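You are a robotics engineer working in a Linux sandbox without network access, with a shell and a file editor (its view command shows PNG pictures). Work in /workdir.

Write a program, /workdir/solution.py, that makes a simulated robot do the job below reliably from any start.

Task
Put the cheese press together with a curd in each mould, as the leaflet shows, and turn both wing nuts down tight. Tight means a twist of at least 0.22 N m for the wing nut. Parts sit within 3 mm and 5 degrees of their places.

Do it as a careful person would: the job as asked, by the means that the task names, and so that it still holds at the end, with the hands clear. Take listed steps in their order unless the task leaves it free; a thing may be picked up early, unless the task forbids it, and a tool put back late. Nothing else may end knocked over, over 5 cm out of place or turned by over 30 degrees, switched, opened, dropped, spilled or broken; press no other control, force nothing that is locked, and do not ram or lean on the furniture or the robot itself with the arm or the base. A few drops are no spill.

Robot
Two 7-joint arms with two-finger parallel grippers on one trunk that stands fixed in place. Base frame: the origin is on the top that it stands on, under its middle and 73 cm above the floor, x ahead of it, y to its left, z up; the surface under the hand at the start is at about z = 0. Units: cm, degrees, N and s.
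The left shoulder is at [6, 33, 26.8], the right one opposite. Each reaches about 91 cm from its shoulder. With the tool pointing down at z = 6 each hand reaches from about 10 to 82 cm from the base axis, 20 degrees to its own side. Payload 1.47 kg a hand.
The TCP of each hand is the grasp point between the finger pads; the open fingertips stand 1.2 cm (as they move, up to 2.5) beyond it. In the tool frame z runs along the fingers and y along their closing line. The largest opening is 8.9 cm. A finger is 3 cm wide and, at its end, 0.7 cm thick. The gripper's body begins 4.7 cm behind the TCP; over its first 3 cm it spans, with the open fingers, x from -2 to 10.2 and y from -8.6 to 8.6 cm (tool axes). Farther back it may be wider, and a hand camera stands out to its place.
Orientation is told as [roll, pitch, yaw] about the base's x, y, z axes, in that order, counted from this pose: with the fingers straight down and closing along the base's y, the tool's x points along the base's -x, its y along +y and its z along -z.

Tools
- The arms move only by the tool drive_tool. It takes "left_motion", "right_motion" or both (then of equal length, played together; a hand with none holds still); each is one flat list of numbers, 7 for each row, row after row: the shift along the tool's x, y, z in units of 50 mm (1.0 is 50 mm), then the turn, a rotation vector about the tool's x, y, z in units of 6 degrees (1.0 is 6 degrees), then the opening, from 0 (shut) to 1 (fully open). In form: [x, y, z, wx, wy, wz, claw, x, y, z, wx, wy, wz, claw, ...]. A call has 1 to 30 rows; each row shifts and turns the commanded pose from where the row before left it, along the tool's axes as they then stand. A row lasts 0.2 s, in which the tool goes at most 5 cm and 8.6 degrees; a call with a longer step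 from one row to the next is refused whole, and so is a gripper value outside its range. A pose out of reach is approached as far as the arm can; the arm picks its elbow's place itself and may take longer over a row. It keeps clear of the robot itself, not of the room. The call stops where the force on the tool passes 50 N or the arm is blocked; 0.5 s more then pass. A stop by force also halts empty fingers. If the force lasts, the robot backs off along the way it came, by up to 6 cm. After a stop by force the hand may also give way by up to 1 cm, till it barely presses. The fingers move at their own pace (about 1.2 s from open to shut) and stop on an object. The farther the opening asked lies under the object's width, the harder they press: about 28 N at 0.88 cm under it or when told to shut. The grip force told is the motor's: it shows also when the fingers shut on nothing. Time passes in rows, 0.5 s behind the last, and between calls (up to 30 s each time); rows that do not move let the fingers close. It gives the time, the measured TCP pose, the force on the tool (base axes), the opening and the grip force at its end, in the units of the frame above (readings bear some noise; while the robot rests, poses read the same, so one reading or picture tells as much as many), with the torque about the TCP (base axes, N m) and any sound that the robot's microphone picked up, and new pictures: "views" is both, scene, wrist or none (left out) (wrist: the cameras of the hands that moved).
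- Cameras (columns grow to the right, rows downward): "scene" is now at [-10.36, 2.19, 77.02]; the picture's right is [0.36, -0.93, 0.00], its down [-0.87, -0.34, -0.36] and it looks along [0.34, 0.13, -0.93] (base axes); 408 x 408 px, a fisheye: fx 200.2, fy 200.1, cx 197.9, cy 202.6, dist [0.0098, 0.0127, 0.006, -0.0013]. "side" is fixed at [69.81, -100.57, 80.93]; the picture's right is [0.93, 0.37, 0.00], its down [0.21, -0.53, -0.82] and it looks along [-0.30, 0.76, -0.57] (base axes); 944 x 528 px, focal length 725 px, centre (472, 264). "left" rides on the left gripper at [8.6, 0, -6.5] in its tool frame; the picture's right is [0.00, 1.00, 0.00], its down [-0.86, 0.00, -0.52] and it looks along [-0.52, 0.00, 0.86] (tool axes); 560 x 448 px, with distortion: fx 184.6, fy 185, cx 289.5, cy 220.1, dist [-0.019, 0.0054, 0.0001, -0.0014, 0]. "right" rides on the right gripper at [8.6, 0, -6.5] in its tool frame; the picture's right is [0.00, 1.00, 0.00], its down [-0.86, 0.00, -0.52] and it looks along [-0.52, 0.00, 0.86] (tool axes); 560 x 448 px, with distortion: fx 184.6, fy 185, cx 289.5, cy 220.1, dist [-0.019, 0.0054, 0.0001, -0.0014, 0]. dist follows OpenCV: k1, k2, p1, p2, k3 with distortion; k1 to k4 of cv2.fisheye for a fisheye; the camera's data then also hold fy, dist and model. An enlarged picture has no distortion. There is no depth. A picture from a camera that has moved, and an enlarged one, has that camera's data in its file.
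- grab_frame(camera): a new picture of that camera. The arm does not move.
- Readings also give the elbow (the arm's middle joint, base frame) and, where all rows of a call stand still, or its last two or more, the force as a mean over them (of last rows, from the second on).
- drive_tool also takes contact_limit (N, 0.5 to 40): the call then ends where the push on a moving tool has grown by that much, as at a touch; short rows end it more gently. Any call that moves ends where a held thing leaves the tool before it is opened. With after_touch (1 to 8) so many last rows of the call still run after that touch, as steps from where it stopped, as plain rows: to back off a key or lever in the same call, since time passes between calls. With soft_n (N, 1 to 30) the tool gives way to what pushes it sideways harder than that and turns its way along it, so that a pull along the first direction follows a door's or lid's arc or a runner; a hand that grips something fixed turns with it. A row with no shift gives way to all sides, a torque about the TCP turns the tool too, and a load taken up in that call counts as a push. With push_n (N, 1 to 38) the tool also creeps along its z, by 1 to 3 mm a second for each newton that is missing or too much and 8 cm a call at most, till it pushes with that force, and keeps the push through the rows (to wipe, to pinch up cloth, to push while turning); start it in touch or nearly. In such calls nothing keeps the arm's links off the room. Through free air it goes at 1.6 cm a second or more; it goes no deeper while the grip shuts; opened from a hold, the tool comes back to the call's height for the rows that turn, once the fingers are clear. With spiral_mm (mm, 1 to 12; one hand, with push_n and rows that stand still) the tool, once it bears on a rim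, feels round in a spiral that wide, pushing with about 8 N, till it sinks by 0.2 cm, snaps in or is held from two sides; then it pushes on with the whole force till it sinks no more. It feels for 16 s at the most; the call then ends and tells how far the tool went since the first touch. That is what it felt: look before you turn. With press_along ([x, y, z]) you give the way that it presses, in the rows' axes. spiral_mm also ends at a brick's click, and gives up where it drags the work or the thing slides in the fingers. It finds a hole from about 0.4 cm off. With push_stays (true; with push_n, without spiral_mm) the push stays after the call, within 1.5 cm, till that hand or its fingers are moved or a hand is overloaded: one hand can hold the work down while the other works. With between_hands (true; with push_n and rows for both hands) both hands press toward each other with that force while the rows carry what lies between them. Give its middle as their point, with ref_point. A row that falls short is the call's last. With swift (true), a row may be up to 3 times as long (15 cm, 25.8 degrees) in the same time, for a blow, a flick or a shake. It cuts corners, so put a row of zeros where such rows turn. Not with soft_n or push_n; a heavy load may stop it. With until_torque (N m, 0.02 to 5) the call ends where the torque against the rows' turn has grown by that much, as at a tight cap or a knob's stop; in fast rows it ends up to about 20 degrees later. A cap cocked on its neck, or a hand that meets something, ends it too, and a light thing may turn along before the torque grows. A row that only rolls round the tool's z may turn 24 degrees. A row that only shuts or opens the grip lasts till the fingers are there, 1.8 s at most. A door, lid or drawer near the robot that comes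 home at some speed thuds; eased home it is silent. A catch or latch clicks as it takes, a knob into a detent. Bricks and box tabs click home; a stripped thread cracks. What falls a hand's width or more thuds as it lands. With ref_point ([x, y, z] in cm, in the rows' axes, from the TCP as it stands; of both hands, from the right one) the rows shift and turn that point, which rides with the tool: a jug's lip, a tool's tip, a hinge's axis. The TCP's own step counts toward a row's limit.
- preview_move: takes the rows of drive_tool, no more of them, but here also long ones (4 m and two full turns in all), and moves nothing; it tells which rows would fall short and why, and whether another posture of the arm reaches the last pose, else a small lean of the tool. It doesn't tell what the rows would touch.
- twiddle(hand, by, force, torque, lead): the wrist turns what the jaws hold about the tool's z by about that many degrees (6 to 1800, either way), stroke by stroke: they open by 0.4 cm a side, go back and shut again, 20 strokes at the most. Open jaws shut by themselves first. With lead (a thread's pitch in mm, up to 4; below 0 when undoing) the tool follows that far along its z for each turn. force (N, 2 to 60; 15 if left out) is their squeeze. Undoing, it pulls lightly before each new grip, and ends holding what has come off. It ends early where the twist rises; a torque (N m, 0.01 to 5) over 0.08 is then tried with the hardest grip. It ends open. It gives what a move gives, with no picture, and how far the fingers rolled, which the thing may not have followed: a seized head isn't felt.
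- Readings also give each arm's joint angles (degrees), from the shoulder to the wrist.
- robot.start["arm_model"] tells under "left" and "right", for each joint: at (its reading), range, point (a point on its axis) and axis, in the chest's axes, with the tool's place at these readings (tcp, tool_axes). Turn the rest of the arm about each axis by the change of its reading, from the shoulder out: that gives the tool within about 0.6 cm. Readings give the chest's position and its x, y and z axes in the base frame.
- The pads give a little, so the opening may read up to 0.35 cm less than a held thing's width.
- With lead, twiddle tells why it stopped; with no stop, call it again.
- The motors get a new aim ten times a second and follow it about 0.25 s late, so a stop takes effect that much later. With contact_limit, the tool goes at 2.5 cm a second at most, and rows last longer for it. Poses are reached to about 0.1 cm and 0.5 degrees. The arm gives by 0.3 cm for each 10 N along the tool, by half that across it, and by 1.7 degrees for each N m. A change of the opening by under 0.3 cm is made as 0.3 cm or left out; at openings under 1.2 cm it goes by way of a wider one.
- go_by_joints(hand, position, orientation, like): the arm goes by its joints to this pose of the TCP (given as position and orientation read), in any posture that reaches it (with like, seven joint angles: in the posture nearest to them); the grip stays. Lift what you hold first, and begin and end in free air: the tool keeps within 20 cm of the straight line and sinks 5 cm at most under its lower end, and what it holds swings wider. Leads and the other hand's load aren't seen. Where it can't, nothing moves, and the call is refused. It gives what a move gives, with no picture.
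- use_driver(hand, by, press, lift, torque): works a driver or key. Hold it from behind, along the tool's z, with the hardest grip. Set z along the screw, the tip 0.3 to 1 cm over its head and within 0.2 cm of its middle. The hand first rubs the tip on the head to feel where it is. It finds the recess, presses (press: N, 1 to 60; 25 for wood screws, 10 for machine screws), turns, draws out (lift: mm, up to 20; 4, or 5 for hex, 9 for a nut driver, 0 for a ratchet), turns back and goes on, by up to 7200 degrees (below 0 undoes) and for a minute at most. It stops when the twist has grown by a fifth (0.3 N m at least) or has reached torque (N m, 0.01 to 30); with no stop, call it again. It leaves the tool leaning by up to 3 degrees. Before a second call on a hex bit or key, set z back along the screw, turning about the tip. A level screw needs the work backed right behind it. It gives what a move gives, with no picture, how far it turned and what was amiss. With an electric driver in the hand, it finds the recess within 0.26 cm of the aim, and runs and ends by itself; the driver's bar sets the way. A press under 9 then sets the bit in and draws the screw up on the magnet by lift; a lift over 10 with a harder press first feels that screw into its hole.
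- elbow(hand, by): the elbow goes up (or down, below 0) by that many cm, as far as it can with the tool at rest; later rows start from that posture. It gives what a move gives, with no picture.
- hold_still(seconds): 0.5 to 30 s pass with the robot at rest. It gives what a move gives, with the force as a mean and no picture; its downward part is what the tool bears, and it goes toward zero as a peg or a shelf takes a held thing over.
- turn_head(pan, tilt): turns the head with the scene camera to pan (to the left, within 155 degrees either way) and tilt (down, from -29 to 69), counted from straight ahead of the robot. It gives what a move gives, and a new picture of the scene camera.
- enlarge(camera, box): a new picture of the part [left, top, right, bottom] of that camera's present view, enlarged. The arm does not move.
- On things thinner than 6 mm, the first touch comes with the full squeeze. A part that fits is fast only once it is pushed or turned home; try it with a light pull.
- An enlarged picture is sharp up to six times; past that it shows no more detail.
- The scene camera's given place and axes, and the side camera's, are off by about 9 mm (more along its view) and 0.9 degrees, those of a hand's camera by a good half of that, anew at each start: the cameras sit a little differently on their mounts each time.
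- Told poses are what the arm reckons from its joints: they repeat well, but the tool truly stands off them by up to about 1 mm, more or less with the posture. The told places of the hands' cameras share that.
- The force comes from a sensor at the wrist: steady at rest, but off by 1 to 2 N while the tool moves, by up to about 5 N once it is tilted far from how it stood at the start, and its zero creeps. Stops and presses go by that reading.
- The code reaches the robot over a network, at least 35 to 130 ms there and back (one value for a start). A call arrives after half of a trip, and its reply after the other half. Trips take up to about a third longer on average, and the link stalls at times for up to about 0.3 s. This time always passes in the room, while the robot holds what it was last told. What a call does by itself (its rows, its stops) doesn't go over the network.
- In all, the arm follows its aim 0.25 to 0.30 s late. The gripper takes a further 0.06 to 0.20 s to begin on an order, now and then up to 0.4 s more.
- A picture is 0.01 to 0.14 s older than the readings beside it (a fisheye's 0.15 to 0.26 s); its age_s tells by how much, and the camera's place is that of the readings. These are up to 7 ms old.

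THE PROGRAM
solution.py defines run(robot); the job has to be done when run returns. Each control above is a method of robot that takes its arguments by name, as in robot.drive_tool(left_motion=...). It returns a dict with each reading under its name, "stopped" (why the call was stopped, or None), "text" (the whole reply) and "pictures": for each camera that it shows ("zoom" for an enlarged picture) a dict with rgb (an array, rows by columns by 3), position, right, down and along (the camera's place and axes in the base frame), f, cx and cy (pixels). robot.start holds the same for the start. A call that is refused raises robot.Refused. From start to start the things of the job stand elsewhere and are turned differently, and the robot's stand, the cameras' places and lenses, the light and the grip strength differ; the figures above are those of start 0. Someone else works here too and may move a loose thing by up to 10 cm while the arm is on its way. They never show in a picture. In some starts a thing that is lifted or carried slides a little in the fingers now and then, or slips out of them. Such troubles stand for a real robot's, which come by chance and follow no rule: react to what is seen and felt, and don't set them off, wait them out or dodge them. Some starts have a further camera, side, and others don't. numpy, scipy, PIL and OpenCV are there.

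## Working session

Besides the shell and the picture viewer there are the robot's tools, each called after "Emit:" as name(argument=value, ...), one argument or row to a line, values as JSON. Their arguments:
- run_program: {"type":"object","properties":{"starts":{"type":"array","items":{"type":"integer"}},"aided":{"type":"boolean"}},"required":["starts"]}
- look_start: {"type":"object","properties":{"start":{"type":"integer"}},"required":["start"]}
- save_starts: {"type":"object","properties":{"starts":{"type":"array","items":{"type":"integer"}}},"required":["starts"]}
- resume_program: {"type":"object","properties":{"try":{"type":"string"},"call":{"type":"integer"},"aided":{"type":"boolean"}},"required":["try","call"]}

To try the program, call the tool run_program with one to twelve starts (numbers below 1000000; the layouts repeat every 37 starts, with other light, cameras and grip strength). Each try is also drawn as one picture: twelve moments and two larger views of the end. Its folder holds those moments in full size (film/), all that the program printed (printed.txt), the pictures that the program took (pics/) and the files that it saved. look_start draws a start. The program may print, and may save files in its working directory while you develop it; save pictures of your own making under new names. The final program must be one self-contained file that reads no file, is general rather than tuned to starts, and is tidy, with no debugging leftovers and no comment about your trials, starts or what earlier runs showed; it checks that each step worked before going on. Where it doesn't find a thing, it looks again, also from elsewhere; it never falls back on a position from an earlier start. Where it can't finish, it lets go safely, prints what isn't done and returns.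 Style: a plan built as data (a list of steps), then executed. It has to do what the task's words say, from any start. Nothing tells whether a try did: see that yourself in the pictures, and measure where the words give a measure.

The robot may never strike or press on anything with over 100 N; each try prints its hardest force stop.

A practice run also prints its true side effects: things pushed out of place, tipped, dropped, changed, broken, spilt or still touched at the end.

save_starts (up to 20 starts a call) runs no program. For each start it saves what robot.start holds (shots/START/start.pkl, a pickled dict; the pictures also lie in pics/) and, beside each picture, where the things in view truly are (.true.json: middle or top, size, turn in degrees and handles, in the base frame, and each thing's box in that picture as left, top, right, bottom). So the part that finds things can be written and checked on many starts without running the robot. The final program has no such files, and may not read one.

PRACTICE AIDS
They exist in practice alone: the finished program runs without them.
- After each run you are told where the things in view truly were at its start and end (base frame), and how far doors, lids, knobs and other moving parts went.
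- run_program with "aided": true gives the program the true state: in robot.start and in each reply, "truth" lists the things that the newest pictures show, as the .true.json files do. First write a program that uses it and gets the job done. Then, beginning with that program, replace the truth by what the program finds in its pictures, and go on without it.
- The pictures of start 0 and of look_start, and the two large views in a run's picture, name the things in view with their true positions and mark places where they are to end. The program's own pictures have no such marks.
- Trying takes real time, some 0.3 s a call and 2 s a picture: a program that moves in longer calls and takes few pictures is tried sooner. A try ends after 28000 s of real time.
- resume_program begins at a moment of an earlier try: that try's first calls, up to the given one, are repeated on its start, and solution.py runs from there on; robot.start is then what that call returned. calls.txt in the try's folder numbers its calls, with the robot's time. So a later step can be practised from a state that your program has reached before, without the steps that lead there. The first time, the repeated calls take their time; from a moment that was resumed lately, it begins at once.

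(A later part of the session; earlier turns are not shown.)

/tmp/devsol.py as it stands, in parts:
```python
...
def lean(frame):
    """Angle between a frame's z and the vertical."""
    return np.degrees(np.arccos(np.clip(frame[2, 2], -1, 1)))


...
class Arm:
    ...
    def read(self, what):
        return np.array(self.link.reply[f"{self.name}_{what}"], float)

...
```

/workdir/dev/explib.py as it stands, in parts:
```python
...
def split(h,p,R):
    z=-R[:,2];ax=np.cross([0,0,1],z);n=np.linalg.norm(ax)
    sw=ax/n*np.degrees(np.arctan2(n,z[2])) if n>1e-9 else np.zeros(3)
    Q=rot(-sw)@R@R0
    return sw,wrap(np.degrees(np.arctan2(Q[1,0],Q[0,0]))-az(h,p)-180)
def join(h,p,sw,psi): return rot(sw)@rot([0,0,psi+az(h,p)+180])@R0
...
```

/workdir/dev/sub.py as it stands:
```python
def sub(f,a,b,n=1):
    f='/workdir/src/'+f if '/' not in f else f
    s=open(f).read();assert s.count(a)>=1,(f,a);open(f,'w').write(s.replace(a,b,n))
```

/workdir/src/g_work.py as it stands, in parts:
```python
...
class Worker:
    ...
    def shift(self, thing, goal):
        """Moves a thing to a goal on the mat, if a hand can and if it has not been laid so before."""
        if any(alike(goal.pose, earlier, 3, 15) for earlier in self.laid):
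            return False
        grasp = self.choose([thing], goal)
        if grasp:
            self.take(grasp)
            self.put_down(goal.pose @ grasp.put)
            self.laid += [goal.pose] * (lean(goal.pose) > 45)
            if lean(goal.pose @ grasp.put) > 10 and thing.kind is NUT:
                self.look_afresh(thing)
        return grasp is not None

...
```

Emit:
run_program(
  starts=[84,85,86,87,88,89,90,91,92,93,94,95],
)

```text
start 84: the program ran to its end; ended at 1901 s after 1375 calls; force stops 0; side effects: none; picture: runs/054_start84/film.png
truly, at the start (base frame, cm): blue whey pan middle [26.0, 29.5, 2.0], turned -90.0 degrees; mould holder middle [38.8, 29.5, 2.7], turned -90.0 degrees; cheese mould middle [24.5, -23.0, 4.3], turned -90.0 degrees; curd round middle [33.2, -23.0, 3.1], turned -90.0 degrees; wooden plunger middle [41.5, -23.0, 4.6], turned -90.0 degrees; cheese mould middle [24.5, -31.5, 4.3], turned -90.0 degrees; curd round middle [36.2, -31.9, 3.1], turned -104.0 degrees; wooden plunger middle [48.8, -22.1, 4.6], turned -144.0 degrees; cheese mould middle [25.4, -43.2, 4.3], turned -74.0 degrees; curd round middle [33.2, -40.0, 3.1], turned -90.0 degrees; wooden plunger middle [41.5, -40.0, 4.6], turned -90.0 degrees; pale guide bar middle [21.0, -1.8, 1.7], turned -75.0 degrees; dark press bar middle [47.5, -1.0, 1.9], turned -90.0 degrees; red spacer middle [45.9, 28.1, 5.0], turned -111.0 degrees; thick washer middle [48.0, 38.0, 2.1], turned -90.0 degrees; red spacer middle [48.0, 20.5, 5.0], turned -90.0 degrees
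truly, at the end (base frame, cm): blue whey pan middle [35.6, -0.9, 4.1], turned -91.0 degrees; mould holder middle [35.5, -1.0, 5.2], turned -91.0 degrees; cheese mould middle [35.3, -7.6, 6.7], turned -89.0 degrees; curd round middle [35.7, -1.0, 5.9], turned -97.0 degrees; wooden plunger middle [35.6, -0.9, 11.6], turned -84.0 degrees; cheese mould middle [35.7, 5.6, 6.7], turned -89.0 degrees; curd round middle [35.9, 5.5, 6.0], turned -180.0 degrees; wooden plunger middle [35.8, 5.8, 11.6], turned -142.0 degrees; cheese mould middle [35.7, -1.0, 6.7], turned -66.0 degrees; curd round middle [35.1, -7.5, 5.9], turned -74.0 degrees; wooden plunger middle [35.4, -7.6, 11.6], turned -91.0 degrees; pale guide bar middle [35.6, -0.9, 12.3], turned -91.0 degrees; dark press bar middle [35.6, -0.9, 16.1], turned -91.0 degrees; red spacer middle [35.3, -15.1, 7.6], turned -106.0 degrees; thick washer middle [35.8, 13.2, 17.3], turned -85.0 degrees; red spacer middle [35.7, 13.2, 7.6], turned -113.0 degrees
At the pan: the fingers met something beside the pan
At the pan: can't multiply sequence by non-int of type 'numpy.bool'
At the pan: the left hand did not get there: stopped in row 1 (left hand): the held thing left the tool; the commanded pose is now the measured one
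At curd 3: the right hand did not get there: stopped in row 3 (right hand): the held thing left the tool; the commanded pose is now the measured one
At curd 3: the right hand did not get there: stopped in row 1 (right hand): the held thing left the tool; the commanded pose is now the measured one
At wing nut 1: can't multiply sequence by non-int of type 'numpy.bool'
At wing nut 1: the wing nut is no longer where it was
At wing nut 2: can't multiply sequence by non-int of type 'numpy.bool'
At wing nut 2: can't multiply sequence by non-int of type 'numpy.bool'
At wing nut 2: the wing nut is no longer where it was
The wing nuts took 1.11 and 1.18 N m.
The press is put together and both wing nuts are tight.

start 85: the program ran to its end; ended at 1734 s after 1258 calls; force stops 0; side effects: none; picture: runs/054_start85/film.png
truly, at the start (base frame, cm): blue whey pan middle [21.0, 39.5, 2.0], turned -90.0 degrees; mould holder middle [33.8, 39.5, 2.7], turned -90.0 degrees; cheese mould middle [10.0, -11.0, 3.3], turned -44.0 degrees; curd round middle [28.2, -13.0, 3.1], turned -90.0 degrees; wooden plunger middle [36.5, -13.0, 4.6], turned -90.0 degrees; cheese mould middle [19.5, -21.5, 4.3], turned -90.0 degrees; curd round middle [28.2, -21.5, 3.1], turned -90.0 degrees; wooden plunger middle [38.3, -20.3, 4.6], turned 139.0 degrees; cheese mould middle [17.7, -33.8, 4.3], turned 96.0 degrees; curd round middle [26.2, -29.3, 3.1], turned 2.0 degrees; wooden plunger middle [47.9, -35.7, 4.1], turned -137.0 degrees; pale guide bar middle [18.5, 9.0, 1.7], turned -90.0 degrees; dark press bar middle [42.5, 9.0, 1.9], turned -90.0 degrees; red spacer middle [43.0, 36.0, 5.0], turned -90.0 degrees; thick washer middle [43.0, 48.0, 2.1], turned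 -90.0 degrees; red spacer middle [41.1, 29.6, 5.0], turned 53.0 degrees
truly, at the end (base frame, cm): blue whey pan middle [30.5, 9.1, 4.1], turned -90.0 degrees; mould holder middle [30.4, 9.1, 5.2], turned -90.0 degrees; cheese mould middle [30.5, 2.4, 6.7], turned -39.0 degrees; curd round middle [30.4, 2.5, 5.9], turned -85.0 degrees; wooden plunger middle [30.5, 9.1, 11.6], turned -91.0 degrees; cheese mould middle [30.5, 9.2, 6.7], turned -87.0 degrees; curd round middle [30.4, 9.3, 5.9], turned -92.0 degrees; wooden plunger middle [30.5, 2.4, 11.6], turned 145.0 degrees; cheese mould middle [30.4, 15.9, 6.7], turned 18.0 degrees; curd round middle [30.3, 15.9, 5.9], turned -2.0 degrees; wooden plunger middle [30.4, 15.8, 11.6], turned -90.0 degrees; pale guide bar middle [30.5, 9.1, 12.3], turned -90.0 degrees; dark press bar middle [30.6, 9.1, 16.1], turned -90.0 degrees; red spacer middle [30.5, 23.2, 7.6], turned -85.0 degrees; thick washer middle [30.6, 23.3, 17.3], turned -92.0 degrees; red spacer middle [30.5, -5.1, 7.6], turned 51.0 degrees
At wing nut 1: can't multiply sequence by non-int of type 'numpy.bool'
At wing nut 1: can't multiply sequence by non-int of type 'numpy.bool'
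At wing nut 1: the wing nut is no longer where it was
At wing nut 2: can't multiply sequence by non-int of type 'numpy.bool'
At wing nut 2: can't multiply sequence by non-int of type 'numpy.bool'
At wing nut 2: the wing nut is no longer where it was
The wing nuts took 1.18 and 1.30 N m.
The press is put together and both wing nuts are tight.

start 86: the program ran to its end; ended at 1822 s after 1348 calls; force stops 0; side effects: none; picture: runs/054_start86/film.png
truly, at the start (base frame, cm): blue whey pan middle [26.0, 34.5, 2.0], turned -90.0 degrees; mould holder middle [38.8, 34.5, 2.7], turned -90.0 degrees; cheese mould middle [20.6, -18.6, 4.3], turned -71.0 degrees; curd round middle [33.2, -18.0, 3.1], turned -90.0 degrees; wooden plunger middle [41.5, -18.0, 4.6], turned -90.0 degrees; cheese mould middle [24.5, -26.5, 4.3], turned -90.0 degrees; curd round middle [31.9, -25.7, 3.1], turned 83.0 degrees; wooden plunger middle [41.5, -26.5, 4.6], turned -90.0 degrees; cheese mould middle [18.1, -36.5, 3.9], turned -108.0 degrees; curd round middle [28.1, -36.5, 3.1], turned -75.0 degrees; wooden plunger middle [49.8, -38.1, 4.6], turned 14.0 degrees; pale guide bar middle [23.5, 4.0, 1.7], turned -90.0 degrees; dark press bar middle [47.5, 4.0, 1.9], turned -90.0 degrees; red spacer middle [46.9, 29.9, 5.0], turned 75.0 degrees; thick washer middle [48.0, 43.0, 2.1], turned -90.0 degrees; red spacer middle [46.6, 25.6, 5.0], turned -90.0 degrees
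truly, at the end (base frame, cm): blue whey pan middle [35.6, 4.1, 4.1], turned -90.0 degrees; mould holder middle [35.5, 3.9, 5.2], turned -90.0 degrees; cheese mould middle [35.7, 3.9, 6.7], turned 13.0 degrees; curd round middle [35.7, -3.0, 5.9], turned -88.0 degrees; wooden plunger middle [35.6, -2.7, 11.6], turned -80.0 degrees; cheese mould middle [35.6, -2.8, 6.7], turned -73.0 degrees; curd round middle [35.7, 3.8, 5.9], turned 90.0 degrees; wooden plunger middle [35.6, 4.0, 11.6], turned -90.0 degrees; cheese mould middle [35.6, 10.5, 6.7], turned -153.0 degrees; curd round middle [35.8, 10.4, 5.9], turned -73.0 degrees; wooden plunger middle [35.7, 10.6, 11.6], turned 11.0 degrees; pale guide bar middle [35.6, 4.0, 12.3], turned -90.0 degrees; dark press bar middle [35.6, 4.1, 16.1], turned -90.0 degrees; red spacer middle [35.6, -10.2, 7.6], turned 83.0 degrees; thick washer middle [35.6, -10.2, 17.2], turned -82.0 degrees; red spacer middle [35.5, 18.2, 7.6], turned -95.0 degrees
At the pan: the left hand did not get there: stopped in row 5 (left hand): the held thing left the tool; the commanded pose is now the measured one
At the pan: the left hand did not get there: it fell short
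At the pan: can't multiply sequence by non-int of type 'numpy.bool'
At mould 1: the mould is not as it should be between the fingers
At wing nut 1: can't multiply sequence by non-int of type 'numpy.bool'
At wing nut 1: can't multiply sequence by non-int of type 'numpy.bool'
At wing nut 1: the wing nut is no longer where it was
At wing nut 2: can't multiply sequence by non-int of type 'numpy.bool'
At wing nut 2: can't multiply sequence by non-int of type 'numpy.bool'
At wing nut 2: the wing nut is no longer where it was
The wing nuts took 1.35 and 1.34 N m.
The press is put together and both wing nuts are tight.

start 87: the program ran to its end; ended at 2815 s after 2115 calls; force stops 0; side effects: none; picture: runs/054_start87/film.png
truly, at the start (base frame, cm): blue whey pan middle [21.0, 29.5, 2.0], turned -90.0 degrees; mould holder middle [33.8, 29.5, 2.7], turned -90.0 degrees; cheese mould middle [15.8, -22.3, 4.3], turned 178.0 degrees; curd round middle [28.2, -23.0, 3.1], turned -90.0 degrees; wooden plunger middle [36.5, -23.0, 4.6], turned -90.0 degrees; cheese mould middle [19.5, -31.5, 4.3], turned -90.0 degrees; curd round middle [28.2, -31.5, 3.1], turned -90.0 degrees; wooden plunger middle [38.3, -33.7, 4.6], turned -104.0 degrees; cheese mould middle [21.1, -40.5, 4.3], turned 178.0 degrees; curd round middle [28.6, -38.5, 3.1], turned -102.0 degrees; wooden plunger middle [39.4, -43.3, 4.6], turned -35.0 degrees; pale guide bar middle [16.0, -1.3, 1.7], turned 82.0 degrees; dark press bar middle [42.5, -1.0, 1.9], turned -90.0 degrees; red spacer middle [41.1, 25.0, 5.0], turned 164.0 degrees; thick washer middle [43.0, 38.0, 2.1], turned -90.0 degrees; red spacer middle [43.0, 20.5, 5.0], turned -90.0 degrees
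truly, at the end (base frame, cm): blue whey pan middle [30.6, -0.9, 4.1], turned 90.0 degrees; mould holder middle [30.6, -1.0, 5.2], turned -90.0 degrees; cheese mould middle [30.6, -7.7, 6.7], turned -169.0 degrees; curd round middle [30.7, -0.8, 5.9], turned -100.0 degrees; wooden plunger middle [30.7, -1.0, 11.6], turned -86.0 degrees; cheese mould middle [30.5, 5.7, 6.7], turned -168.0 degrees; curd round middle [30.5, 5.9, 5.9], turned -83.0 degrees; wooden plunger middle [30.6, 5.7, 11.6], turned -99.0 degrees; cheese mould middle [30.7, -1.0, 6.7], turned 175.0 degrees; curd round middle [30.7, -7.5, 5.9], turned -103.0 degrees; wooden plunger middle [30.6, -7.7, 11.6], turned -31.0 degrees; pale guide bar middle [30.6, -1.0, 12.3], turned 90.0 degrees; dark press bar middle [30.7, -0.9, 16.1], turned -90.0 degrees; red spacer middle [30.6, -15.2, 7.6], turned 165.0 degrees; thick washer middle [30.7, 13.2, 17.3], turned -88.0 degrees; red spacer middle [30.6, 13.2, 7.6], turned -105.0 degrees
At curd 1: the right hand did not get there: stopped in row 3 (right hand): the held thing left the tool; the commanded pose is now the measured one
At wing nut 1: can't multiply sequence by non-int of type 'numpy.bool'
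At wing nut 1: can't multiply sequence by non-int of type 'numpy.bool'
At wing nut 2: the right hand has no free way
At wing nut 2: the right hand has no free way
At wing nut 2: can't multiply sequence by non-int of type 'numpy.bool'
At wing nut 2: can't multiply sequence by non-int of type 'numpy.bool'
At wing nut 2: the wing nut is no longer where it was
The wing nuts took 1.08 and 1.48 N m.
The press is put together and both wing nuts are tight.

start 88: the program ran to its end; ended at 1700 s after 1229 calls; force stops 0; side effects: none; picture: runs/054_start88/film.png
truly, at the start (base frame, cm): blue whey pan middle [23.9, 35.2, 2.0], turned 89.0 degrees; mould holder middle [38.8, 34.5, 2.7], turned -90.0 degrees; cheese mould middle [18.3, -17.9, 3.9], turned 77.0 degrees; curd round middle [34.4, -16.7, 3.1], turned -103.0 degrees; wooden plunger middle [42.9, -17.1, 4.6], turned -117.0 degrees; cheese mould middle [24.5, -26.5, 4.3], turned -90.0 degrees; curd round middle [34.4, -28.8, 3.1], turned -60.0 degrees; wooden plunger middle [50.4, -28.7, 4.6], turned -34.0 degrees; cheese mould middle [24.5, -35.0, 4.3], turned -90.0 degrees; curd round middle [36.2, -37.8, 3.1], turned -2.0 degrees; wooden plunger middle [43.3, -38.1, 4.6], turned -136.0 degrees; pale guide bar middle [23.5, 4.0, 1.7], turned -90.0 degrees; dark press bar middle [47.5, 4.0, 1.9], turned -90.0 degrees; red spacer middle [48.0, 31.0, 5.0], turned -90.0 degrees; thick washer middle [48.0, 43.0, 2.1], turned -90.0 degrees; red spacer middle [48.3, 22.7, 5.0], turned 95.0 degrees
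truly, at the end (base frame, cm): blue whey pan middle [35.7, 4.0, 4.1], turned 90.0 degrees; mould holder middle [35.6, 4.0, 5.2], turned -91.0 degrees; cheese mould middle [35.6, 10.7, 6.7], turned -29.0 degrees; curd round middle [35.6, 10.6, 5.9], turned -107.0 degrees; wooden plunger middle [35.6, -2.7, 11.6], turned -122.0 degrees; cheese mould middle [35.6, 3.9, 6.7], turned -94.0 degrees; curd round middle [35.7, -2.7, 5.9], turned -65.0 degrees; wooden plunger middle [35.6, 10.6, 11.6], turned -41.0 degrees; cheese mould middle [35.6, -2.7, 6.7], turned -89.0 degrees; curd round middle [35.6, 3.8, 5.9], turned 1.0 degrees; wooden plunger middle [35.6, 3.9, 11.6], turned -140.0 degrees; pale guide bar middle [35.6, 4.0, 12.3], turned -90.0 degrees; dark press bar middle [35.6, 4.0, 16.1], turned -90.0 degrees; red spacer middle [35.6, 18.1, 7.6], turned -92.0 degrees; thick washer middle [35.5, -10.2, 17.2], turned -81.0 degrees; red spacer middle [35.5, -10.3, 7.6], turned 96.0 degrees
At wing nut 1: can't multiply sequence by non-int of type 'numpy.bool'
At wing nut 1: the wing nut is no longer where it was
At wing nut 2: can't multiply sequence by non-int of type 'numpy.bool'
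At wing nut 2: can't multiply sequence by non-int of type 'numpy.bool'
At wing nut 2: the wing nut is no longer where it was
The wing nuts took 0.81 and 1.33 N m.
The press is put together and both wing nuts are tight.

start 89: the program ran to its end; ended at 2424 s after 1781 calls; force stops 0; side effects: none; picture: runs/054_start89/film.png
truly, at the start (base frame, cm): blue whey pan middle [21.0, 39.5, 2.0], turned -90.0 degrees; mould holder middle [33.8, 39.5, 2.7], turned -90.0 degrees; cheese mould middle [16.6, -13.0, 4.3], turned 154.0 degrees; curd round middle [28.2, -13.0, 3.1], turned -90.0 degrees; wooden plunger middle [36.5, -13.0, 4.6], turned -90.0 degrees; cheese mould middle [9.7, -22.6, 3.3], turned 146.0 degrees; curd round middle [29.1, -23.1, 3.1], turned 139.0 degrees; wooden plunger middle [36.5, -21.5, 4.6], turned -90.0 degrees; cheese mould middle [20.6, -27.5, 4.3], turned -21.0 degrees; curd round middle [46.2, -19.6, 3.1], turned 45.0 degrees; wooden plunger middle [36.5, -30.0, 4.6], turned -90.0 degrees; pale guide bar middle [12.6, 9.3, 1.4], turned -75.0 degrees; dark press bar middle [42.5, 9.0, 1.9], turned -90.0 degrees; red spacer middle [41.4, 37.0, 5.0], turned -90.0 degrees; thick washer middle [43.0, 48.0, 2.1], turned -90.0 degrees; red spacer middle [44.0, 29.0, 5.0], turned 17.0 degrees
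truly, at the end (base frame, cm): blue whey pan middle [30.7, 9.2, 4.1], turned -90.0 degrees; mould holder middle [30.5, 9.1, 5.2], turned -90.0 degrees; cheese mould middle [30.5, 9.2, 6.7], turned 153.0 degrees; curd round middle [30.9, 15.6, 5.9], turned -100.0 degrees; wooden plunger middle [30.6, 9.1, 11.6], turned -93.0 degrees; cheese mould middle [30.7, 15.8, 6.7], turned 4.0 degrees; curd round middle [30.4, 9.4, 5.9], turned 152.0 degrees; wooden plunger middle [30.6, 2.3, 11.6], turned -87.0 degrees; cheese mould middle [30.6, 2.4, 6.7], turned 24.0 degrees; curd round middle [30.4, 2.6, 5.9], turned 52.0 degrees; wooden plunger middle [30.6, 15.8, 11.6], turned -84.0 degrees; pale guide bar middle [30.6, 9.2, 12.3], turned -90.0 degrees; dark press bar middle [30.6, 9.1, 16.1], turned -90.0 degrees; red spacer middle [30.5, -5.1, 7.6], turned -89.0 degrees; thick washer middle [30.5, -5.1, 17.2], turned -94.0 degrees; red spacer middle [30.7, 23.3, 7.6], turned -6.0 degrees
At the mould holder: the mould holder is no longer where it was
At curd 1: the right hand did not get there: stopped in row 3 (right hand): the held thing left the tool; the commanded pose is now the measured one
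At curd 3: the curd is no longer where it was
At wing nut 1: the right hand did not get there: stopped in row 10 (right hand): the held thing left the tool; the commanded pose is now the measured one
At wing nut 1: can't multiply sequence by non-int of type 'numpy.bool'
At wing nut 1: the wing nut is no longer where it was
At wing nut 2: can't multiply sequence by non-int of type 'numpy.bool'
At wing nut 2: the wing nut is no longer where it was
The wing nuts took 0.75 and 1.33 N m.
The press is put together and both wing nuts are tight.

start 90: the program ran to its end; ended at 1669 s after 1242 calls; force stops 0; side effects: none; picture: runs/054_start90/film.png
truly, at the start (base frame, cm): blue whey pan middle [21.0, 34.5, 2.0], turned -90.0 degrees; mould holder middle [33.8, 34.5, 2.7], turned -90.0 degrees; cheese mould middle [11.8, -18.8, 3.7], turned 168.0 degrees; curd round middle [28.2, -18.0, 3.1], turned -90.0 degrees; wooden plunger middle [35.2, -18.5, 4.6], turned -56.0 degrees; cheese mould middle [19.9, -28.1, 4.3], turned 72.0 degrees; curd round middle [28.2, -26.5, 3.1], turned -90.0 degrees; wooden plunger middle [36.5, -26.5, 4.6], turned -90.0 degrees; cheese mould middle [19.3, -40.5, 3.9], turned 175.0 degrees; curd round middle [27.2, -37.5, 3.1], turned 28.0 degrees; wooden plunger middle [48.7, -35.5, 4.2], turned 161.0 degrees; pale guide bar middle [18.5, 4.0, 1.7], turned -90.0 degrees; dark press bar middle [42.5, 4.0, 1.9], turned -90.0 degrees; red spacer middle [44.7, 33.0, 5.0], turned 173.0 degrees; thick washer middle [43.0, 43.0, 2.1], turned -90.0 degrees; red spacer middle [44.7, 23.2, 5.0], turned 88.0 degrees
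truly, at the end (base frame, cm): blue whey pan middle [30.7, 4.1, 4.1], turned -90.0 degrees; mould holder middle [30.5, 4.0, 5.2], turned -90.0 degrees; cheese mould middle [30.6, 10.6, 6.7], turned 59.0 degrees; curd round middle [30.6, 3.9, 5.9], turned -86.0 degrees; wooden plunger middle [30.6, 4.2, 11.6], turned -56.0 degrees; cheese mould middle [30.5, -2.7, 6.7], turned 116.0 degrees; curd round middle [30.6, -2.7, 5.9], turned -94.0 degrees; wooden plunger middle [30.6, -2.6, 11.6], turned -88.0 degrees; cheese mould middle [30.5, 4.1, 6.7], turned -126.0 degrees; curd round middle [30.6, 10.6, 6.0], turned 36.0 degrees; wooden plunger middle [30.6, 10.7, 11.6], turned 163.0 degrees; pale guide bar middle [30.5, 4.1, 12.3], turned -90.0 degrees; dark press bar middle [30.6, 4.0, 16.1], turned -90.0 degrees; red spacer middle [30.5, -10.2, 7.6], turned 174.0 degrees; thick washer middle [30.6, 18.2, 17.3], turned -83.0 degrees; red spacer middle [30.6, 18.3, 7.6], turned 79.0 degrees
At wing nut 1: can't multiply sequence by non-int of type 'numpy.bool'
At wing nut 1: the wing nut is no longer where it was
At wing nut 2: can't multiply sequence by non-int of type 'numpy.bool'
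At wing nut 2: can't multiply sequence by non-int of type 'numpy.bool'
At wing nut 2: the wing nut is no longer where it was
The wing nuts took 0.82 and 1.25 N m.
The press is put together and both wing nuts are tight.

start 91: the program ran to its end; ended at 1685 s after 1287 calls; force stops 0; side effects: none; picture: runs/054_start91/film.png
truly, at the start (base frame, cm): blue whey pan middle [26.0, 34.5, 2.0], turned -90.0 degrees; mould holder middle [38.8, 34.5, 2.7], turned -90.0 degrees; cheese mould middle [13.7, -15.1, 3.3], turned 155.0 degrees; curd round middle [33.2, -19.1, 3.1], turned 82.0 degrees; wooden plunger middle [43.6, -18.2, 4.6], turned 85.0 degrees; cheese mould middle [17.8, -26.0, 3.8], turned -163.0 degrees; curd round middle [34.5, -27.8, 3.1], turned -90.0 degrees; wooden plunger middle [41.5, -26.5, 4.6], turned -90.0 degrees; cheese mould middle [24.5, -35.0, 4.3], turned -90.0 degrees; curd round middle [34.0, -37.2, 3.1], turned -146.0 degrees; wooden plunger middle [41.5, -35.0, 4.6], turned -90.0 degrees; pale guide bar middle [16.2, 7.6, 0.7], turned 90.0 degrees; dark press bar middle [47.5, 4.0, 1.9], turned -90.0 degrees; red spacer middle [46.3, 29.6, 5.0], turned -5.0 degrees; thick washer middle [48.0, 43.0, 2.1], turned -90.0 degrees; red spacer middle [50.7, 25.7, 5.0], turned 25.0 degrees
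truly, at the end (base frame, cm): blue whey pan middle [35.5, 3.9, 4.1], turned -90.0 degrees; mould holder middle [35.6, 3.9, 5.2], turned -90.0 degrees; cheese mould middle [35.6, -2.7, 6.7], turned 159.0 degrees; curd round middle [35.8, -2.7, 5.9], turned 80.0 degrees; wooden plunger middle [35.6, 4.0, 11.6], turned 80.0 degrees; cheese mould middle [35.6, 10.6, 6.7], turned 122.0 degrees; curd round middle [35.8, 10.5, 5.9], turned -85.0 degrees; wooden plunger middle [35.7, 10.7, 11.6], turned -83.0 degrees; cheese mould middle [35.6, 4.0, 6.7], turned -81.0 degrees; curd round middle [35.5, 4.1, 5.9], turned -148.0 degrees; wooden plunger middle [35.6, -2.7, 11.6], turned -83.0 degrees; pale guide bar middle [35.6, 4.0, 12.3], turned 90.0 degrees; dark press bar middle [35.6, 3.9, 16.1], turned -90.0 degrees; red spacer middle [35.6, 18.3, 7.6], turned -10.0 degrees; thick washer middle [35.6, -10.2, 17.2], turned -85.0 degrees; red spacer middle [35.5, -10.2, 7.6], turned 26.0 degrees
At curd 1: the fingers missed the curd
At wing nut 1: can't multiply sequence by non-int of type 'numpy.bool'
At wing nut 1: can't multiply sequence by non-int of type 'numpy.bool'
At wing nut 1: the wing nut is no longer where it was
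At wing nut 2: can't multiply sequence by non-int of type 'numpy.bool'
At wing nut 2: can't multiply sequence by non-int of type 'numpy.bool'
At wing nut 2: the wing nut is no longer where it was
The wing nuts took 0.77 and 1.13 N m.
The press is put together and both wing nuts are tight.

start 92: the program ran to its end; ended at 1815 s after 1301 calls; force stops 0; side effects: none; picture: runs/054_start92/film.png
truly, at the start (base frame, cm): blue whey pan middle [21.0, 29.5, 2.0], turned -90.0 degrees; mould holder middle [33.8, 29.5, 2.7], turned -90.0 degrees; cheese mould middle [15.9, -22.0, 4.3], turned -22.0 degrees; curd round middle [28.2, -23.0, 3.1], turned -90.0 degrees; wooden plunger middle [39.0, -24.3, 4.6], turned -31.0 degrees; cheese mould middle [19.5, -31.5, 4.3], turned -90.0 degrees; curd round middle [28.2, -31.5, 3.1], turned -90.0 degrees; wooden plunger middle [36.5, -31.5, 4.6], turned -90.0 degrees; cheese mould middle [16.6, -43.9, 4.3], turned 154.0 degrees; curd round middle [25.3, -43.9, 3.1], turned -25.0 degrees; wooden plunger middle [38.1, -46.0, 4.1], turned 159.0 degrees; pale guide bar middle [18.5, -1.0, 1.7], turned -90.0 degrees; dark press bar middle [42.5, -1.0, 1.9], turned -90.0 degrees; red spacer middle [41.0, 27.7, 5.0], turned 164.0 degrees; thick washer middle [43.0, 38.0, 2.1], turned -90.0 degrees; red spacer middle [43.9, 18.7, 5.0], turned 76.0 degrees
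truly, at the end (base frame, cm): blue whey pan middle [30.6, -0.9, 4.1], turned 89.0 degrees; mould holder middle [30.6, -0.9, 5.2], turned -90.0 degrees; cheese mould middle [30.7, -7.6, 6.7], turned 0.0 degrees; curd round middle [30.5, -0.6, 5.9], turned -92.0 degrees; wooden plunger middle [30.7, -1.0, 11.6], turned -38.0 degrees; cheese mould middle [30.6, -0.9, 6.7], turned -66.0 degrees; curd round middle [30.7, -7.3, 5.9], turned -92.0 degrees; wooden plunger middle [30.7, -7.6, 11.6], turned -97.0 degrees; cheese mould middle [30.5, 5.8, 6.7], turned 103.0 degrees; curd round middle [30.4, 5.9, 5.9], turned -19.0 degrees; wooden plunger middle [30.6, 5.6, 11.6], turned 163.0 degrees; pale guide bar middle [30.6, -1.0, 12.3], turned -90.0 degrees; dark press bar middle [30.7, -1.0, 16.1], turned -90.0 degrees; red spacer middle [30.6, -15.3, 7.6], turned 178.0 degrees; thick washer middle [30.5, -15.3, 17.2], turned -98.0 degrees; red spacer middle [30.6, 13.2, 7.6], turned 87.0 degrees
At the guide bar: the right hand did not get there: stopped in row 3 (right hand): the held thing left the tool; the commanded pose is now the measured one
At wing nut 1: can't multiply sequence by non-int of type 'numpy.bool'
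At wing nut 1: the wing nut is no longer where it was
At wing nut 2: can't multiply sequence by non-int of type 'numpy.bool'
At wing nut 2: can't multiply sequence by non-int of type 'numpy.bool'
At wing nut 2: the wing nut is no longer where it was
The wing nuts took 1.37 and 1.32 N m.
The press is put together and both wing nuts are tight.

start 93: the program ran to its end; ended at 1686 s after 1290 calls; force stops 0; side effects: none; picture: runs/054_start93/film.png
truly, at the start (base frame, cm): blue whey pan middle [26.0, 34.5, 2.0], turned -90.0 degrees; mould holder middle [38.8, 34.5, 2.7], turned -90.0 degrees; cheese mould middle [24.5, -18.0, 4.3], turned -90.0 degrees; curd round middle [34.5, -20.2, 3.1], turned -171.0 degrees; wooden plunger middle [41.5, -18.0, 4.6], turned -90.0 degrees; cheese mould middle [24.5, -26.5, 4.3], turned -90.0 degrees; curd round middle [34.6, -28.3, 3.1], turned 14.0 degrees; wooden plunger middle [41.3, -28.9, 4.6], turned -178.0 degrees; cheese mould middle [25.4, -38.2, 4.3], turned -84.0 degrees; curd round middle [33.2, -35.0, 3.1], turned -90.0 degrees; wooden plunger middle [44.9, -37.7, 4.6], turned 109.0 degrees; pale guide bar middle [16.5, -0.7, 0.7], turned -91.0 degrees; dark press bar middle [48.3, 2.0, 1.9], turned -99.0 degrees; red spacer middle [48.0, 31.0, 5.0], turned -90.0 degrees; thick washer middle [48.0, 43.0, 2.1], turned -90.0 degrees; red spacer middle [50.0, 23.8, 5.0], turned 107.0 degrees
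truly, at the end (base frame, cm): blue whey pan middle [35.6, 3.9, 4.1], turned -90.0 degrees; mould holder middle [35.6, 3.9, 5.2], turned -90.0 degrees; cheese mould middle [35.8, 3.8, 6.7], turned -83.0 degrees; curd round middle [35.8, -2.8, 5.9], turned 178.0 degrees; wooden plunger middle [35.6, 10.7, 11.6], turned -96.0 degrees; cheese mould middle [35.7, 10.7, 6.7], turned -89.0 degrees; curd round middle [35.9, 3.7, 5.9], turned 14.0 degrees; wooden plunger middle [35.7, -2.6, 11.6], turned 177.0 degrees; cheese mould middle [35.7, -2.7, 6.7], turned -74.0 degrees; curd round middle [35.6, 10.8, 5.9], turned -89.0 degrees; wooden plunger middle [35.7, 3.9, 11.6], turned 106.0 degrees; pale guide bar middle [35.6, 4.1, 12.3], turned -90.0 degrees; dark press bar middle [35.6, 4.1, 16.1], turned -90.0 degrees; red spacer middle [35.5, 18.1, 7.6], turned -71.0 degrees; thick washer middle [35.5, -10.2, 17.2], turned -80.0 degrees; red spacer middle [35.4, -10.3, 7.6], turned 115.0 degrees
At curd 2: the right hand did not get there: stopped in row 4 (right hand): the held thing left the tool; the commanded pose is now the measured one
At the press bar: the left hand did not get there: stopped in row 3 (left hand): the held thing left the tool; the commanded pose is now the measured one
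At wing nut 1: can't multiply sequence by non-int of type 'numpy.bool'
At wing nut 1: the wing nut is no longer where it was
At wing nut 2: can't multiply sequence by non-int of type 'numpy.bool'
At wing nut 2: can't multiply sequence by non-int of type 'numpy.bool'
At wing nut 2: the wing nut is no longer where it was
The wing nuts took 1.28 and 1.24 N m.
The press is put together and both wing nuts are tight.

start 94: the program ran to its end; ended at 1869 s after 1331 calls; force stops 0; side effects: none; picture: runs/054_start94/film.png
truly, at the start (base frame, cm): blue whey pan middle [21.0, 39.5, 2.0], turned -90.0 degrees; mould holder middle [33.8, 39.5, 2.7], turned -90.0 degrees; cheese mould middle [12.1, 0.1, 3.3], turned -3.0 degrees; curd round middle [28.2, -13.0, 3.1], turned -90.0 degrees; wooden plunger middle [36.5, -13.0, 4.6], turned -90.0 degrees; cheese mould middle [8.8, -20.1, 3.3], turned 126.0 degrees; curd round middle [29.0, -23.4, 3.1], turned -163.0 degrees; wooden plunger middle [36.5, -21.5, 4.6], turned -90.0 degrees; cheese mould middle [20.5, -35.4, 4.0], turned 67.0 degrees; curd round middle [46.9, -13.6, 3.1], turned -111.0 degrees; wooden plunger middle [36.6, -33.9, 4.6], turned 170.0 degrees; pale guide bar middle [18.5, 9.0, 1.7], turned -90.0 degrees; dark press bar middle [42.5, 9.0, 1.9], turned -90.0 degrees; red spacer middle [41.6, 37.6, 5.0], turned 152.0 degrees; thick washer middle [43.0, 48.0, 2.1], turned -90.0 degrees; red spacer middle [43.0, 30.5, 5.0], turned -90.0 degrees
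truly, at the end (base frame, cm): blue whey pan middle [30.6, 8.9, 4.1], turned -90.0 degrees; mould holder middle [30.4, 9.0, 5.2], turned -90.0 degrees; cheese mould middle [30.5, 8.9, 6.7], turned -10.0 degrees; curd round middle [30.3, 2.6, 5.9], turned -82.0 degrees; wooden plunger middle [30.5, 9.0, 11.6], turned -89.0 degrees; cheese mould middle [30.5, 15.7, 6.7], turned 0.0 degrees; curd round middle [30.6, 8.8, 5.9], turned -168.0 degrees; wooden plunger middle [30.6, 2.4, 11.6], turned -95.0 degrees; cheese mould middle [30.4, 2.5, 6.7], turned 55.0 degrees; curd round middle [30.6, 15.6, 5.9], turned -137.0 degrees; wooden plunger middle [30.6, 15.7, 11.6], turned 165.0 degrees; pale guide bar middle [30.6, 9.1, 12.3], turned -90.0 degrees; dark press bar middle [30.6, 9.1, 16.1], turned -90.0 degrees; red spacer middle [30.5, -5.3, 7.6], turned 111.0 degrees; thick washer middle [30.5, -5.2, 17.2], turned -93.0 degrees; red spacer middle [30.5, 23.2, 7.6], turned -76.0 degrees
At curd 3: the right hand did not get there: stopped in row 3 (right hand): the held thing left the tool; the commanded pose is now the measured one
At curd 3: the fingers missed the curd
At wing nut 1: the left hand did not get there: it fell short
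At wing nut 1: can't multiply sequence by non-int of type 'numpy.bool'
At wing nut 1: the wing nut is no longer where it was
At wing nut 1: the wing nut has shifted
At wing nut 2: can't multiply sequence by non-int of type 'numpy.bool'
At wing nut 2: can't multiply sequence by non-int of type 'numpy.bool'
At wing nut 2: the wing nut is no longer where it was
The wing nuts took 0.75 and 1.40 N m.
The press is put together and both wing nuts are tight.

start 95: the program ran to its end; ended at 1575 s after 1185 calls; force stops 0; side effects: none; picture: runs/054_start95/film.png
truly, at the start (base frame, cm): blue whey pan middle [24.7, 42.5, 2.0], turned -100.0 degrees; mould holder middle [38.8, 39.5, 2.7], turned -90.0 degrees; cheese mould middle [23.6, -5.5, 4.3], turned -13.0 degrees; curd round middle [33.2, -13.0, 3.1], turned -90.0 degrees; wooden plunger middle [42.3, -14.2, 4.6], turned -51.0 degrees; cheese mould middle [21.2, -21.9, 4.3], turned -12.0 degrees; curd round middle [30.7, -22.8, 3.1], turned 68.0 degrees; wooden plunger middle [43.1, -24.5, 4.6], turned -135.0 degrees; cheese mould middle [20.9, -35.9, 3.9], turned -72.0 degrees; curd round middle [51.5, -33.6, 3.1], turned -32.0 degrees; wooden plunger middle [42.7, -33.3, 4.6], turned -34.0 degrees; pale guide bar middle [14.2, 6.2, 0.7], turned 99.0 degrees; dark press bar middle [47.5, 9.0, 1.9], turned -90.0 degrees; red spacer middle [50.5, 34.9, 5.0], turned -156.0 degrees; thick washer middle [48.0, 48.0, 2.1], turned -90.0 degrees; red spacer middle [48.9, 29.3, 5.0], turned 28.0 degrees
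truly, at the end (base frame, cm): blue whey pan middle [35.6, 9.0, 4.1], turned -90.0 degrees; mould holder middle [35.6, 9.1, 5.2], turned -90.0 degrees; cheese mould middle [35.7, 9.1, 6.7], turned -10.0 degrees; curd round middle [35.7, 2.4, 5.9], turned -91.0 degrees; wooden plunger middle [35.7, 15.7, 11.6], turned -57.0 degrees; cheese mould middle [35.6, 2.4, 6.7], turned -11.0 degrees; curd round middle [35.9, 9.2, 5.9], turned 66.0 degrees; wooden plunger middle [35.6, 9.1, 11.6], turned -135.0 degrees; cheese mould middle [35.5, 15.8, 6.7], turned -177.0 degrees; curd round middle [35.6, 15.8, 6.0], turned -32.0 degrees; wooden plunger middle [35.5, 2.4, 11.6], turned -40.0 degrees; pale guide bar middle [35.6, 9.2, 12.3], turned 90.0 degrees; dark press bar middle [35.6, 9.0, 16.1], turned -90.0 degrees; red spacer middle [35.6, 23.3, 7.6], turned -156.0 degrees; thick washer middle [35.7, 23.3, 17.3], turned -84.0 degrees; red spacer middle [35.5, -5.0, 7.6], turned 39.0 degrees
At wing nut 2: can't multiply sequence by non-int of type 'numpy.bool'
At wing nut 2: can't multiply sequence by non-int of type 'numpy.bool'
At wing nut 2: the wing nut is no longer where it was
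The wing nuts took 0.80 and 1.19 N m.
The press is put together and both wing nuts are tight.
```

```bash
cd /workdir && python3 - <<'E'
exec(open('dev/sub.py').read())
sub('g_work.py','''            self.laid += [goal.pose] * (lean(goal.pose) > 45)
''','''            if lean(goal.pose) > 45:
                self.laid.append(goal.pose)
''')
E
grep -n "\] \* \|) \* bare\|\* just_taken" src/*.py | grep -v "np\.\|\* \[" | head -20; echo; grep -H "left the tool" runs/052_*/printed.txt runs/050_*/printed.txt runs/047_*/printed.txt runs/054_*/printed.txt | sed 's/did not get there: stopped//; s/: the held.*//' | cut -c6-110; head -5 runs/054_start87/calls.txt; grep -n "left the tool" runs/054_start87/calls.txt | head
```

```text
src/a_geometry.py:150:            radii.extend([radius] * count)
src/a_geometry.py:159:            radii.extend([0] * len(ring))
src/b_kit.py:53:    rings = [(radius, 0, 0), (radius, height, 0), (bore, height, 0)] + [(bore, 0, 0)] * (floor < 0)
src/c_fit.py:27:        return local[..., :2] / depth[..., None] * self.focal + self.centre, depth
src/c_fit.py:48:        line = pixels[:, None] + offsets[:, None] * normals[:, None]
src/d_find.py:125:        edges = self.volumes["edge"] * ndimage.maximum_filter(volume, 3)
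src/e_arm.py:103:                frames += [frames[-1]] * pause * (len(frames) > 1) + self.between(frames[-1], target, step, turn_step)
src/e_arm.py:140:                return self.follow([self.aim] * 2)
src/g_work.py:161:            end = middle + self.bench.mat.pose[:3, 0] * 29 * arm.side
src/g_work.py:244:        guesses = [base.pose, *slid(BASE, base.pose) * bare]
src/g_work.py:404:        guesses += slid(kind, guesses[0], least=2) * just_taken
src/g_work.py:440:        self.link.call("drive_tool", **arm.rows([arm.aim] * 3, arm.claw), push_n=3, spiral_mm=4,

052_start72/printed.txt:At plunger 3: the right hand  in row 6 (right hand)
052_start75/printed.txt:At wing nut 1: the right hand  in row 16 (right hand)
052_start76/printed.txt:At the pan: the left hand  in row 5 (left hand)
052_start76/printed.txt:At plunger 1: the right hand  in row 6 (right hand)
052_start76/printed.txt:At plunger 2: the right hand  in row 3 (right hand)
052_start76/printed.txt:At wing nut 1: the left hand  in row 3 (left hand)
052_start77/printed.txt:At the guide bar: the left hand  in row 4 (left hand)
052_start79/printed.txt:At wing nut 1: the right hand  in row 9 (right hand)
052_start80/printed.txt:At mould 2: the right hand  in row 4 (right hand)
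052_start81/printed.txt:At mould 1: the right hand  in row 8 (right hand)
052_start83/printed.txt:At the pan: the left hand  in row 3 (left hand)
052_start83/printed.txt:At curd 3: the right hand  in row 7 (right hand)
052_start83/printed.txt:At wing nut 2: the right hand  in row 11 (right hand)
050_start58/printed.txt:At the mould holder: the left hand  in row 3 (left hand)
050_start58/printed.txt:At curd 1: the right hand  in row 1 (right hand)
050_start58/printed.txt:At wing nut 2: the right hand  in row 3 (right hand)
050_start63/printed.txt:At the mould holder: the left hand  in row 5 (left hand)
050_start63/printed.txt:At curd 3: the right hand  in row 2 (right hand)
050_start63/printed.txt:At the guide bar: the left hand  in row 1 (left hand)
050_start63/printed.txt:At the guide bar: the left hand  in row 3 (left hand)
050_start64/printed.txt:At the guide bar: the right hand  in row 1 (right hand)
050_start66/printed.txt:At curd 3: the right hand  in row 1 (right hand)
050_start70/printed.txt:At curd 3: the right hand  in row 10 (right hand)
047_start46/printed.txt:At wing nut 2: the right hand  in row 10 (right hand)
047_start49/printed.txt:At curd 1: the right hand  in row 1 (right hand)
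047_start49/printed.txt:At curd 2: the right hand  in row 3 (right hand)
047_start49/printed.txt:At wing nut 2: the right hand  in row 3 (right hand)
047_start59/printed.txt:At wing nut 2: the right hand  in row 3 (right hand)
054_start84/printed.txt:At the pan: the left hand  in row 1 (left hand)
054_start84/printed.txt:At curd 3: the right hand  in row 3 (right hand)
054_start84/printed.txt:At curd 3: the right hand  in row 1 (right hand)
054_start86/printed.txt:At the pan: the left hand  in row 5 (left hand)
054_start87/printed.txt:At curd 1: the right hand  in row 3 (right hand)
054_start89/printed.txt:At curd 1: the right hand  in row 3 (right hand)
054_start89/printed.txt:At wing nut 1: the right hand  in row 10 (right hand)
054_start92/printed.txt:At the guide bar: the right hand  in row 3 (right hand)
054_start93/printed.txt:At curd 2: the right hand  in row 4 (right hand)
054_start93/printed.txt:At the press bar: the left hand  in row 3 (left hand)
054_start94/printed.txt:At curd 3: the right hand  in row 3 (right hand)
1 1.0 s drive_tool
2 1.8 s drive_tool
3 2.9 s hold_still
4 2.9 s enlarge
5 4.2 s drive_tool
```

View /workdir/runs/054_start87/film.png

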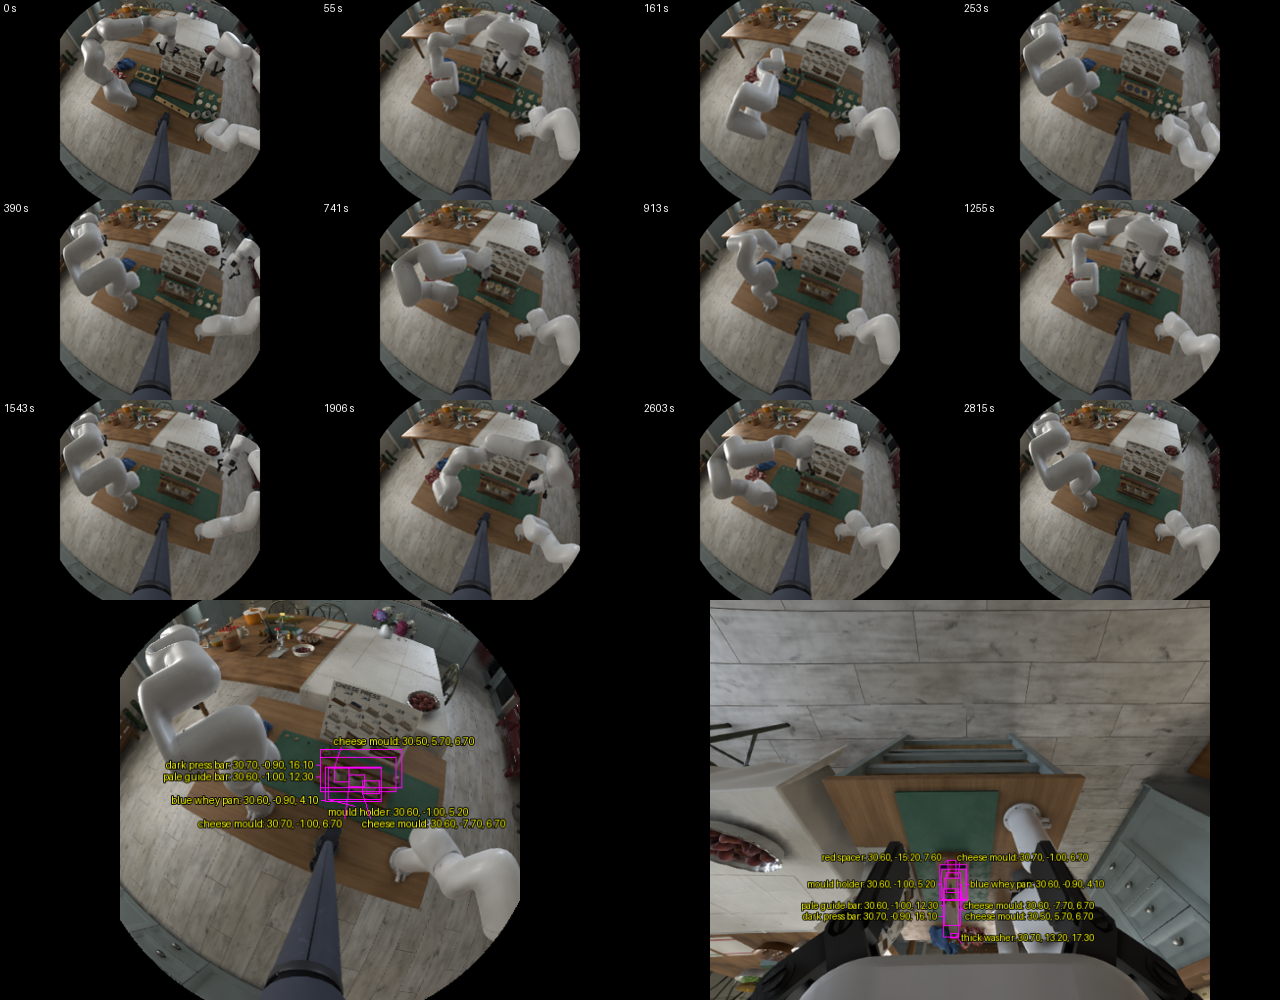

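```bash
cd /workdir && python3 - <<'E'
import re
for s in (84,87,89,93,94):
    L=[l.split() for l in open(f'runs/054_start{s}/calls.txt')]
    t=[float(l[1]) for l in L];k=[l[3] for l in L]
    # the recovery's pause: a hold_still not followed by a picture or another pause
    for i in range(10,len(L)-1):
        if k[i]=='hold_still' and k[i+1] not in('enlarge','hold_still') and k[i-1]=='drive_tool' and t[i]<700:
            print(s,i+1,' '.join(f'{k[j][:5]}({t[j]-t[j-1]:.1f})' for j in range(i-9,i+1)))
E
```

```text
84 107 enlar(0.1) previ(0.3) drive(6.6) hold_(1.1) enlar(0.1) drive(2.0) drive(3.9) drive(1.3) drive(1.7) hold_(1.6)
84 148 previ(0.8) drive(0.8) hold_(1.1) enlar(0.2) drive(1.1) drive(2.9) drive(1.3) drive(1.5) drive(1.2) hold_(1.7)
84 163 previ(0.3) drive(3.8) hold_(1.2) enlar(0.1) drive(2.0) drive(3.2) drive(1.5) drive(1.3) drive(0.5) hold_(1.7)
84 388 drive(1.5) hold_(1.1) hold_(1.2) hold_(1.1) hold_(1.1) hold_(1.1) hold_(1.1) drive(1.3) drive(1.5) hold_(1.6)
84 411 enlar(0.2) drive(2.0) drive(3.2) drive(1.5) hold_(1.1) hold_(1.2) hold_(1.1) hold_(1.1) drive(0.6) hold_(1.7)
87 261 drive(1.9) drive(3.2) drive(1.4) hold_(1.1) hold_(1.0) hold_(1.1) hold_(1.0) drive(1.2) drive(1.4) hold_(1.5)
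89 272 drive(1.9) drive(3.2) drive(1.5) hold_(1.0) hold_(1.1) hold_(1.1) hold_(1.0) drive(1.8) drive(0.9) hold_(1.6)
93 277 hold_(1.1) hold_(1.0) hold_(1.1) drive(1.1) drive(1.3) hold_(1.0) enlar(0.1) previ(0.2) drive(1.3) hold_(1.5)
94 301 drive(1.9) drive(3.3) drive(1.5) hold_(1.1) hold_(1.1) hold_(1.1) hold_(1.1) drive(2.0) drive(1.4) hold_(1.6)
94 329 drive(2.7) drive(3.3) drive(1.3) hold_(1.1) hold_(1.1) hold_(1.2) hold_(1.1) drive(1.4) drive(1.7) hold_(1.8)
```

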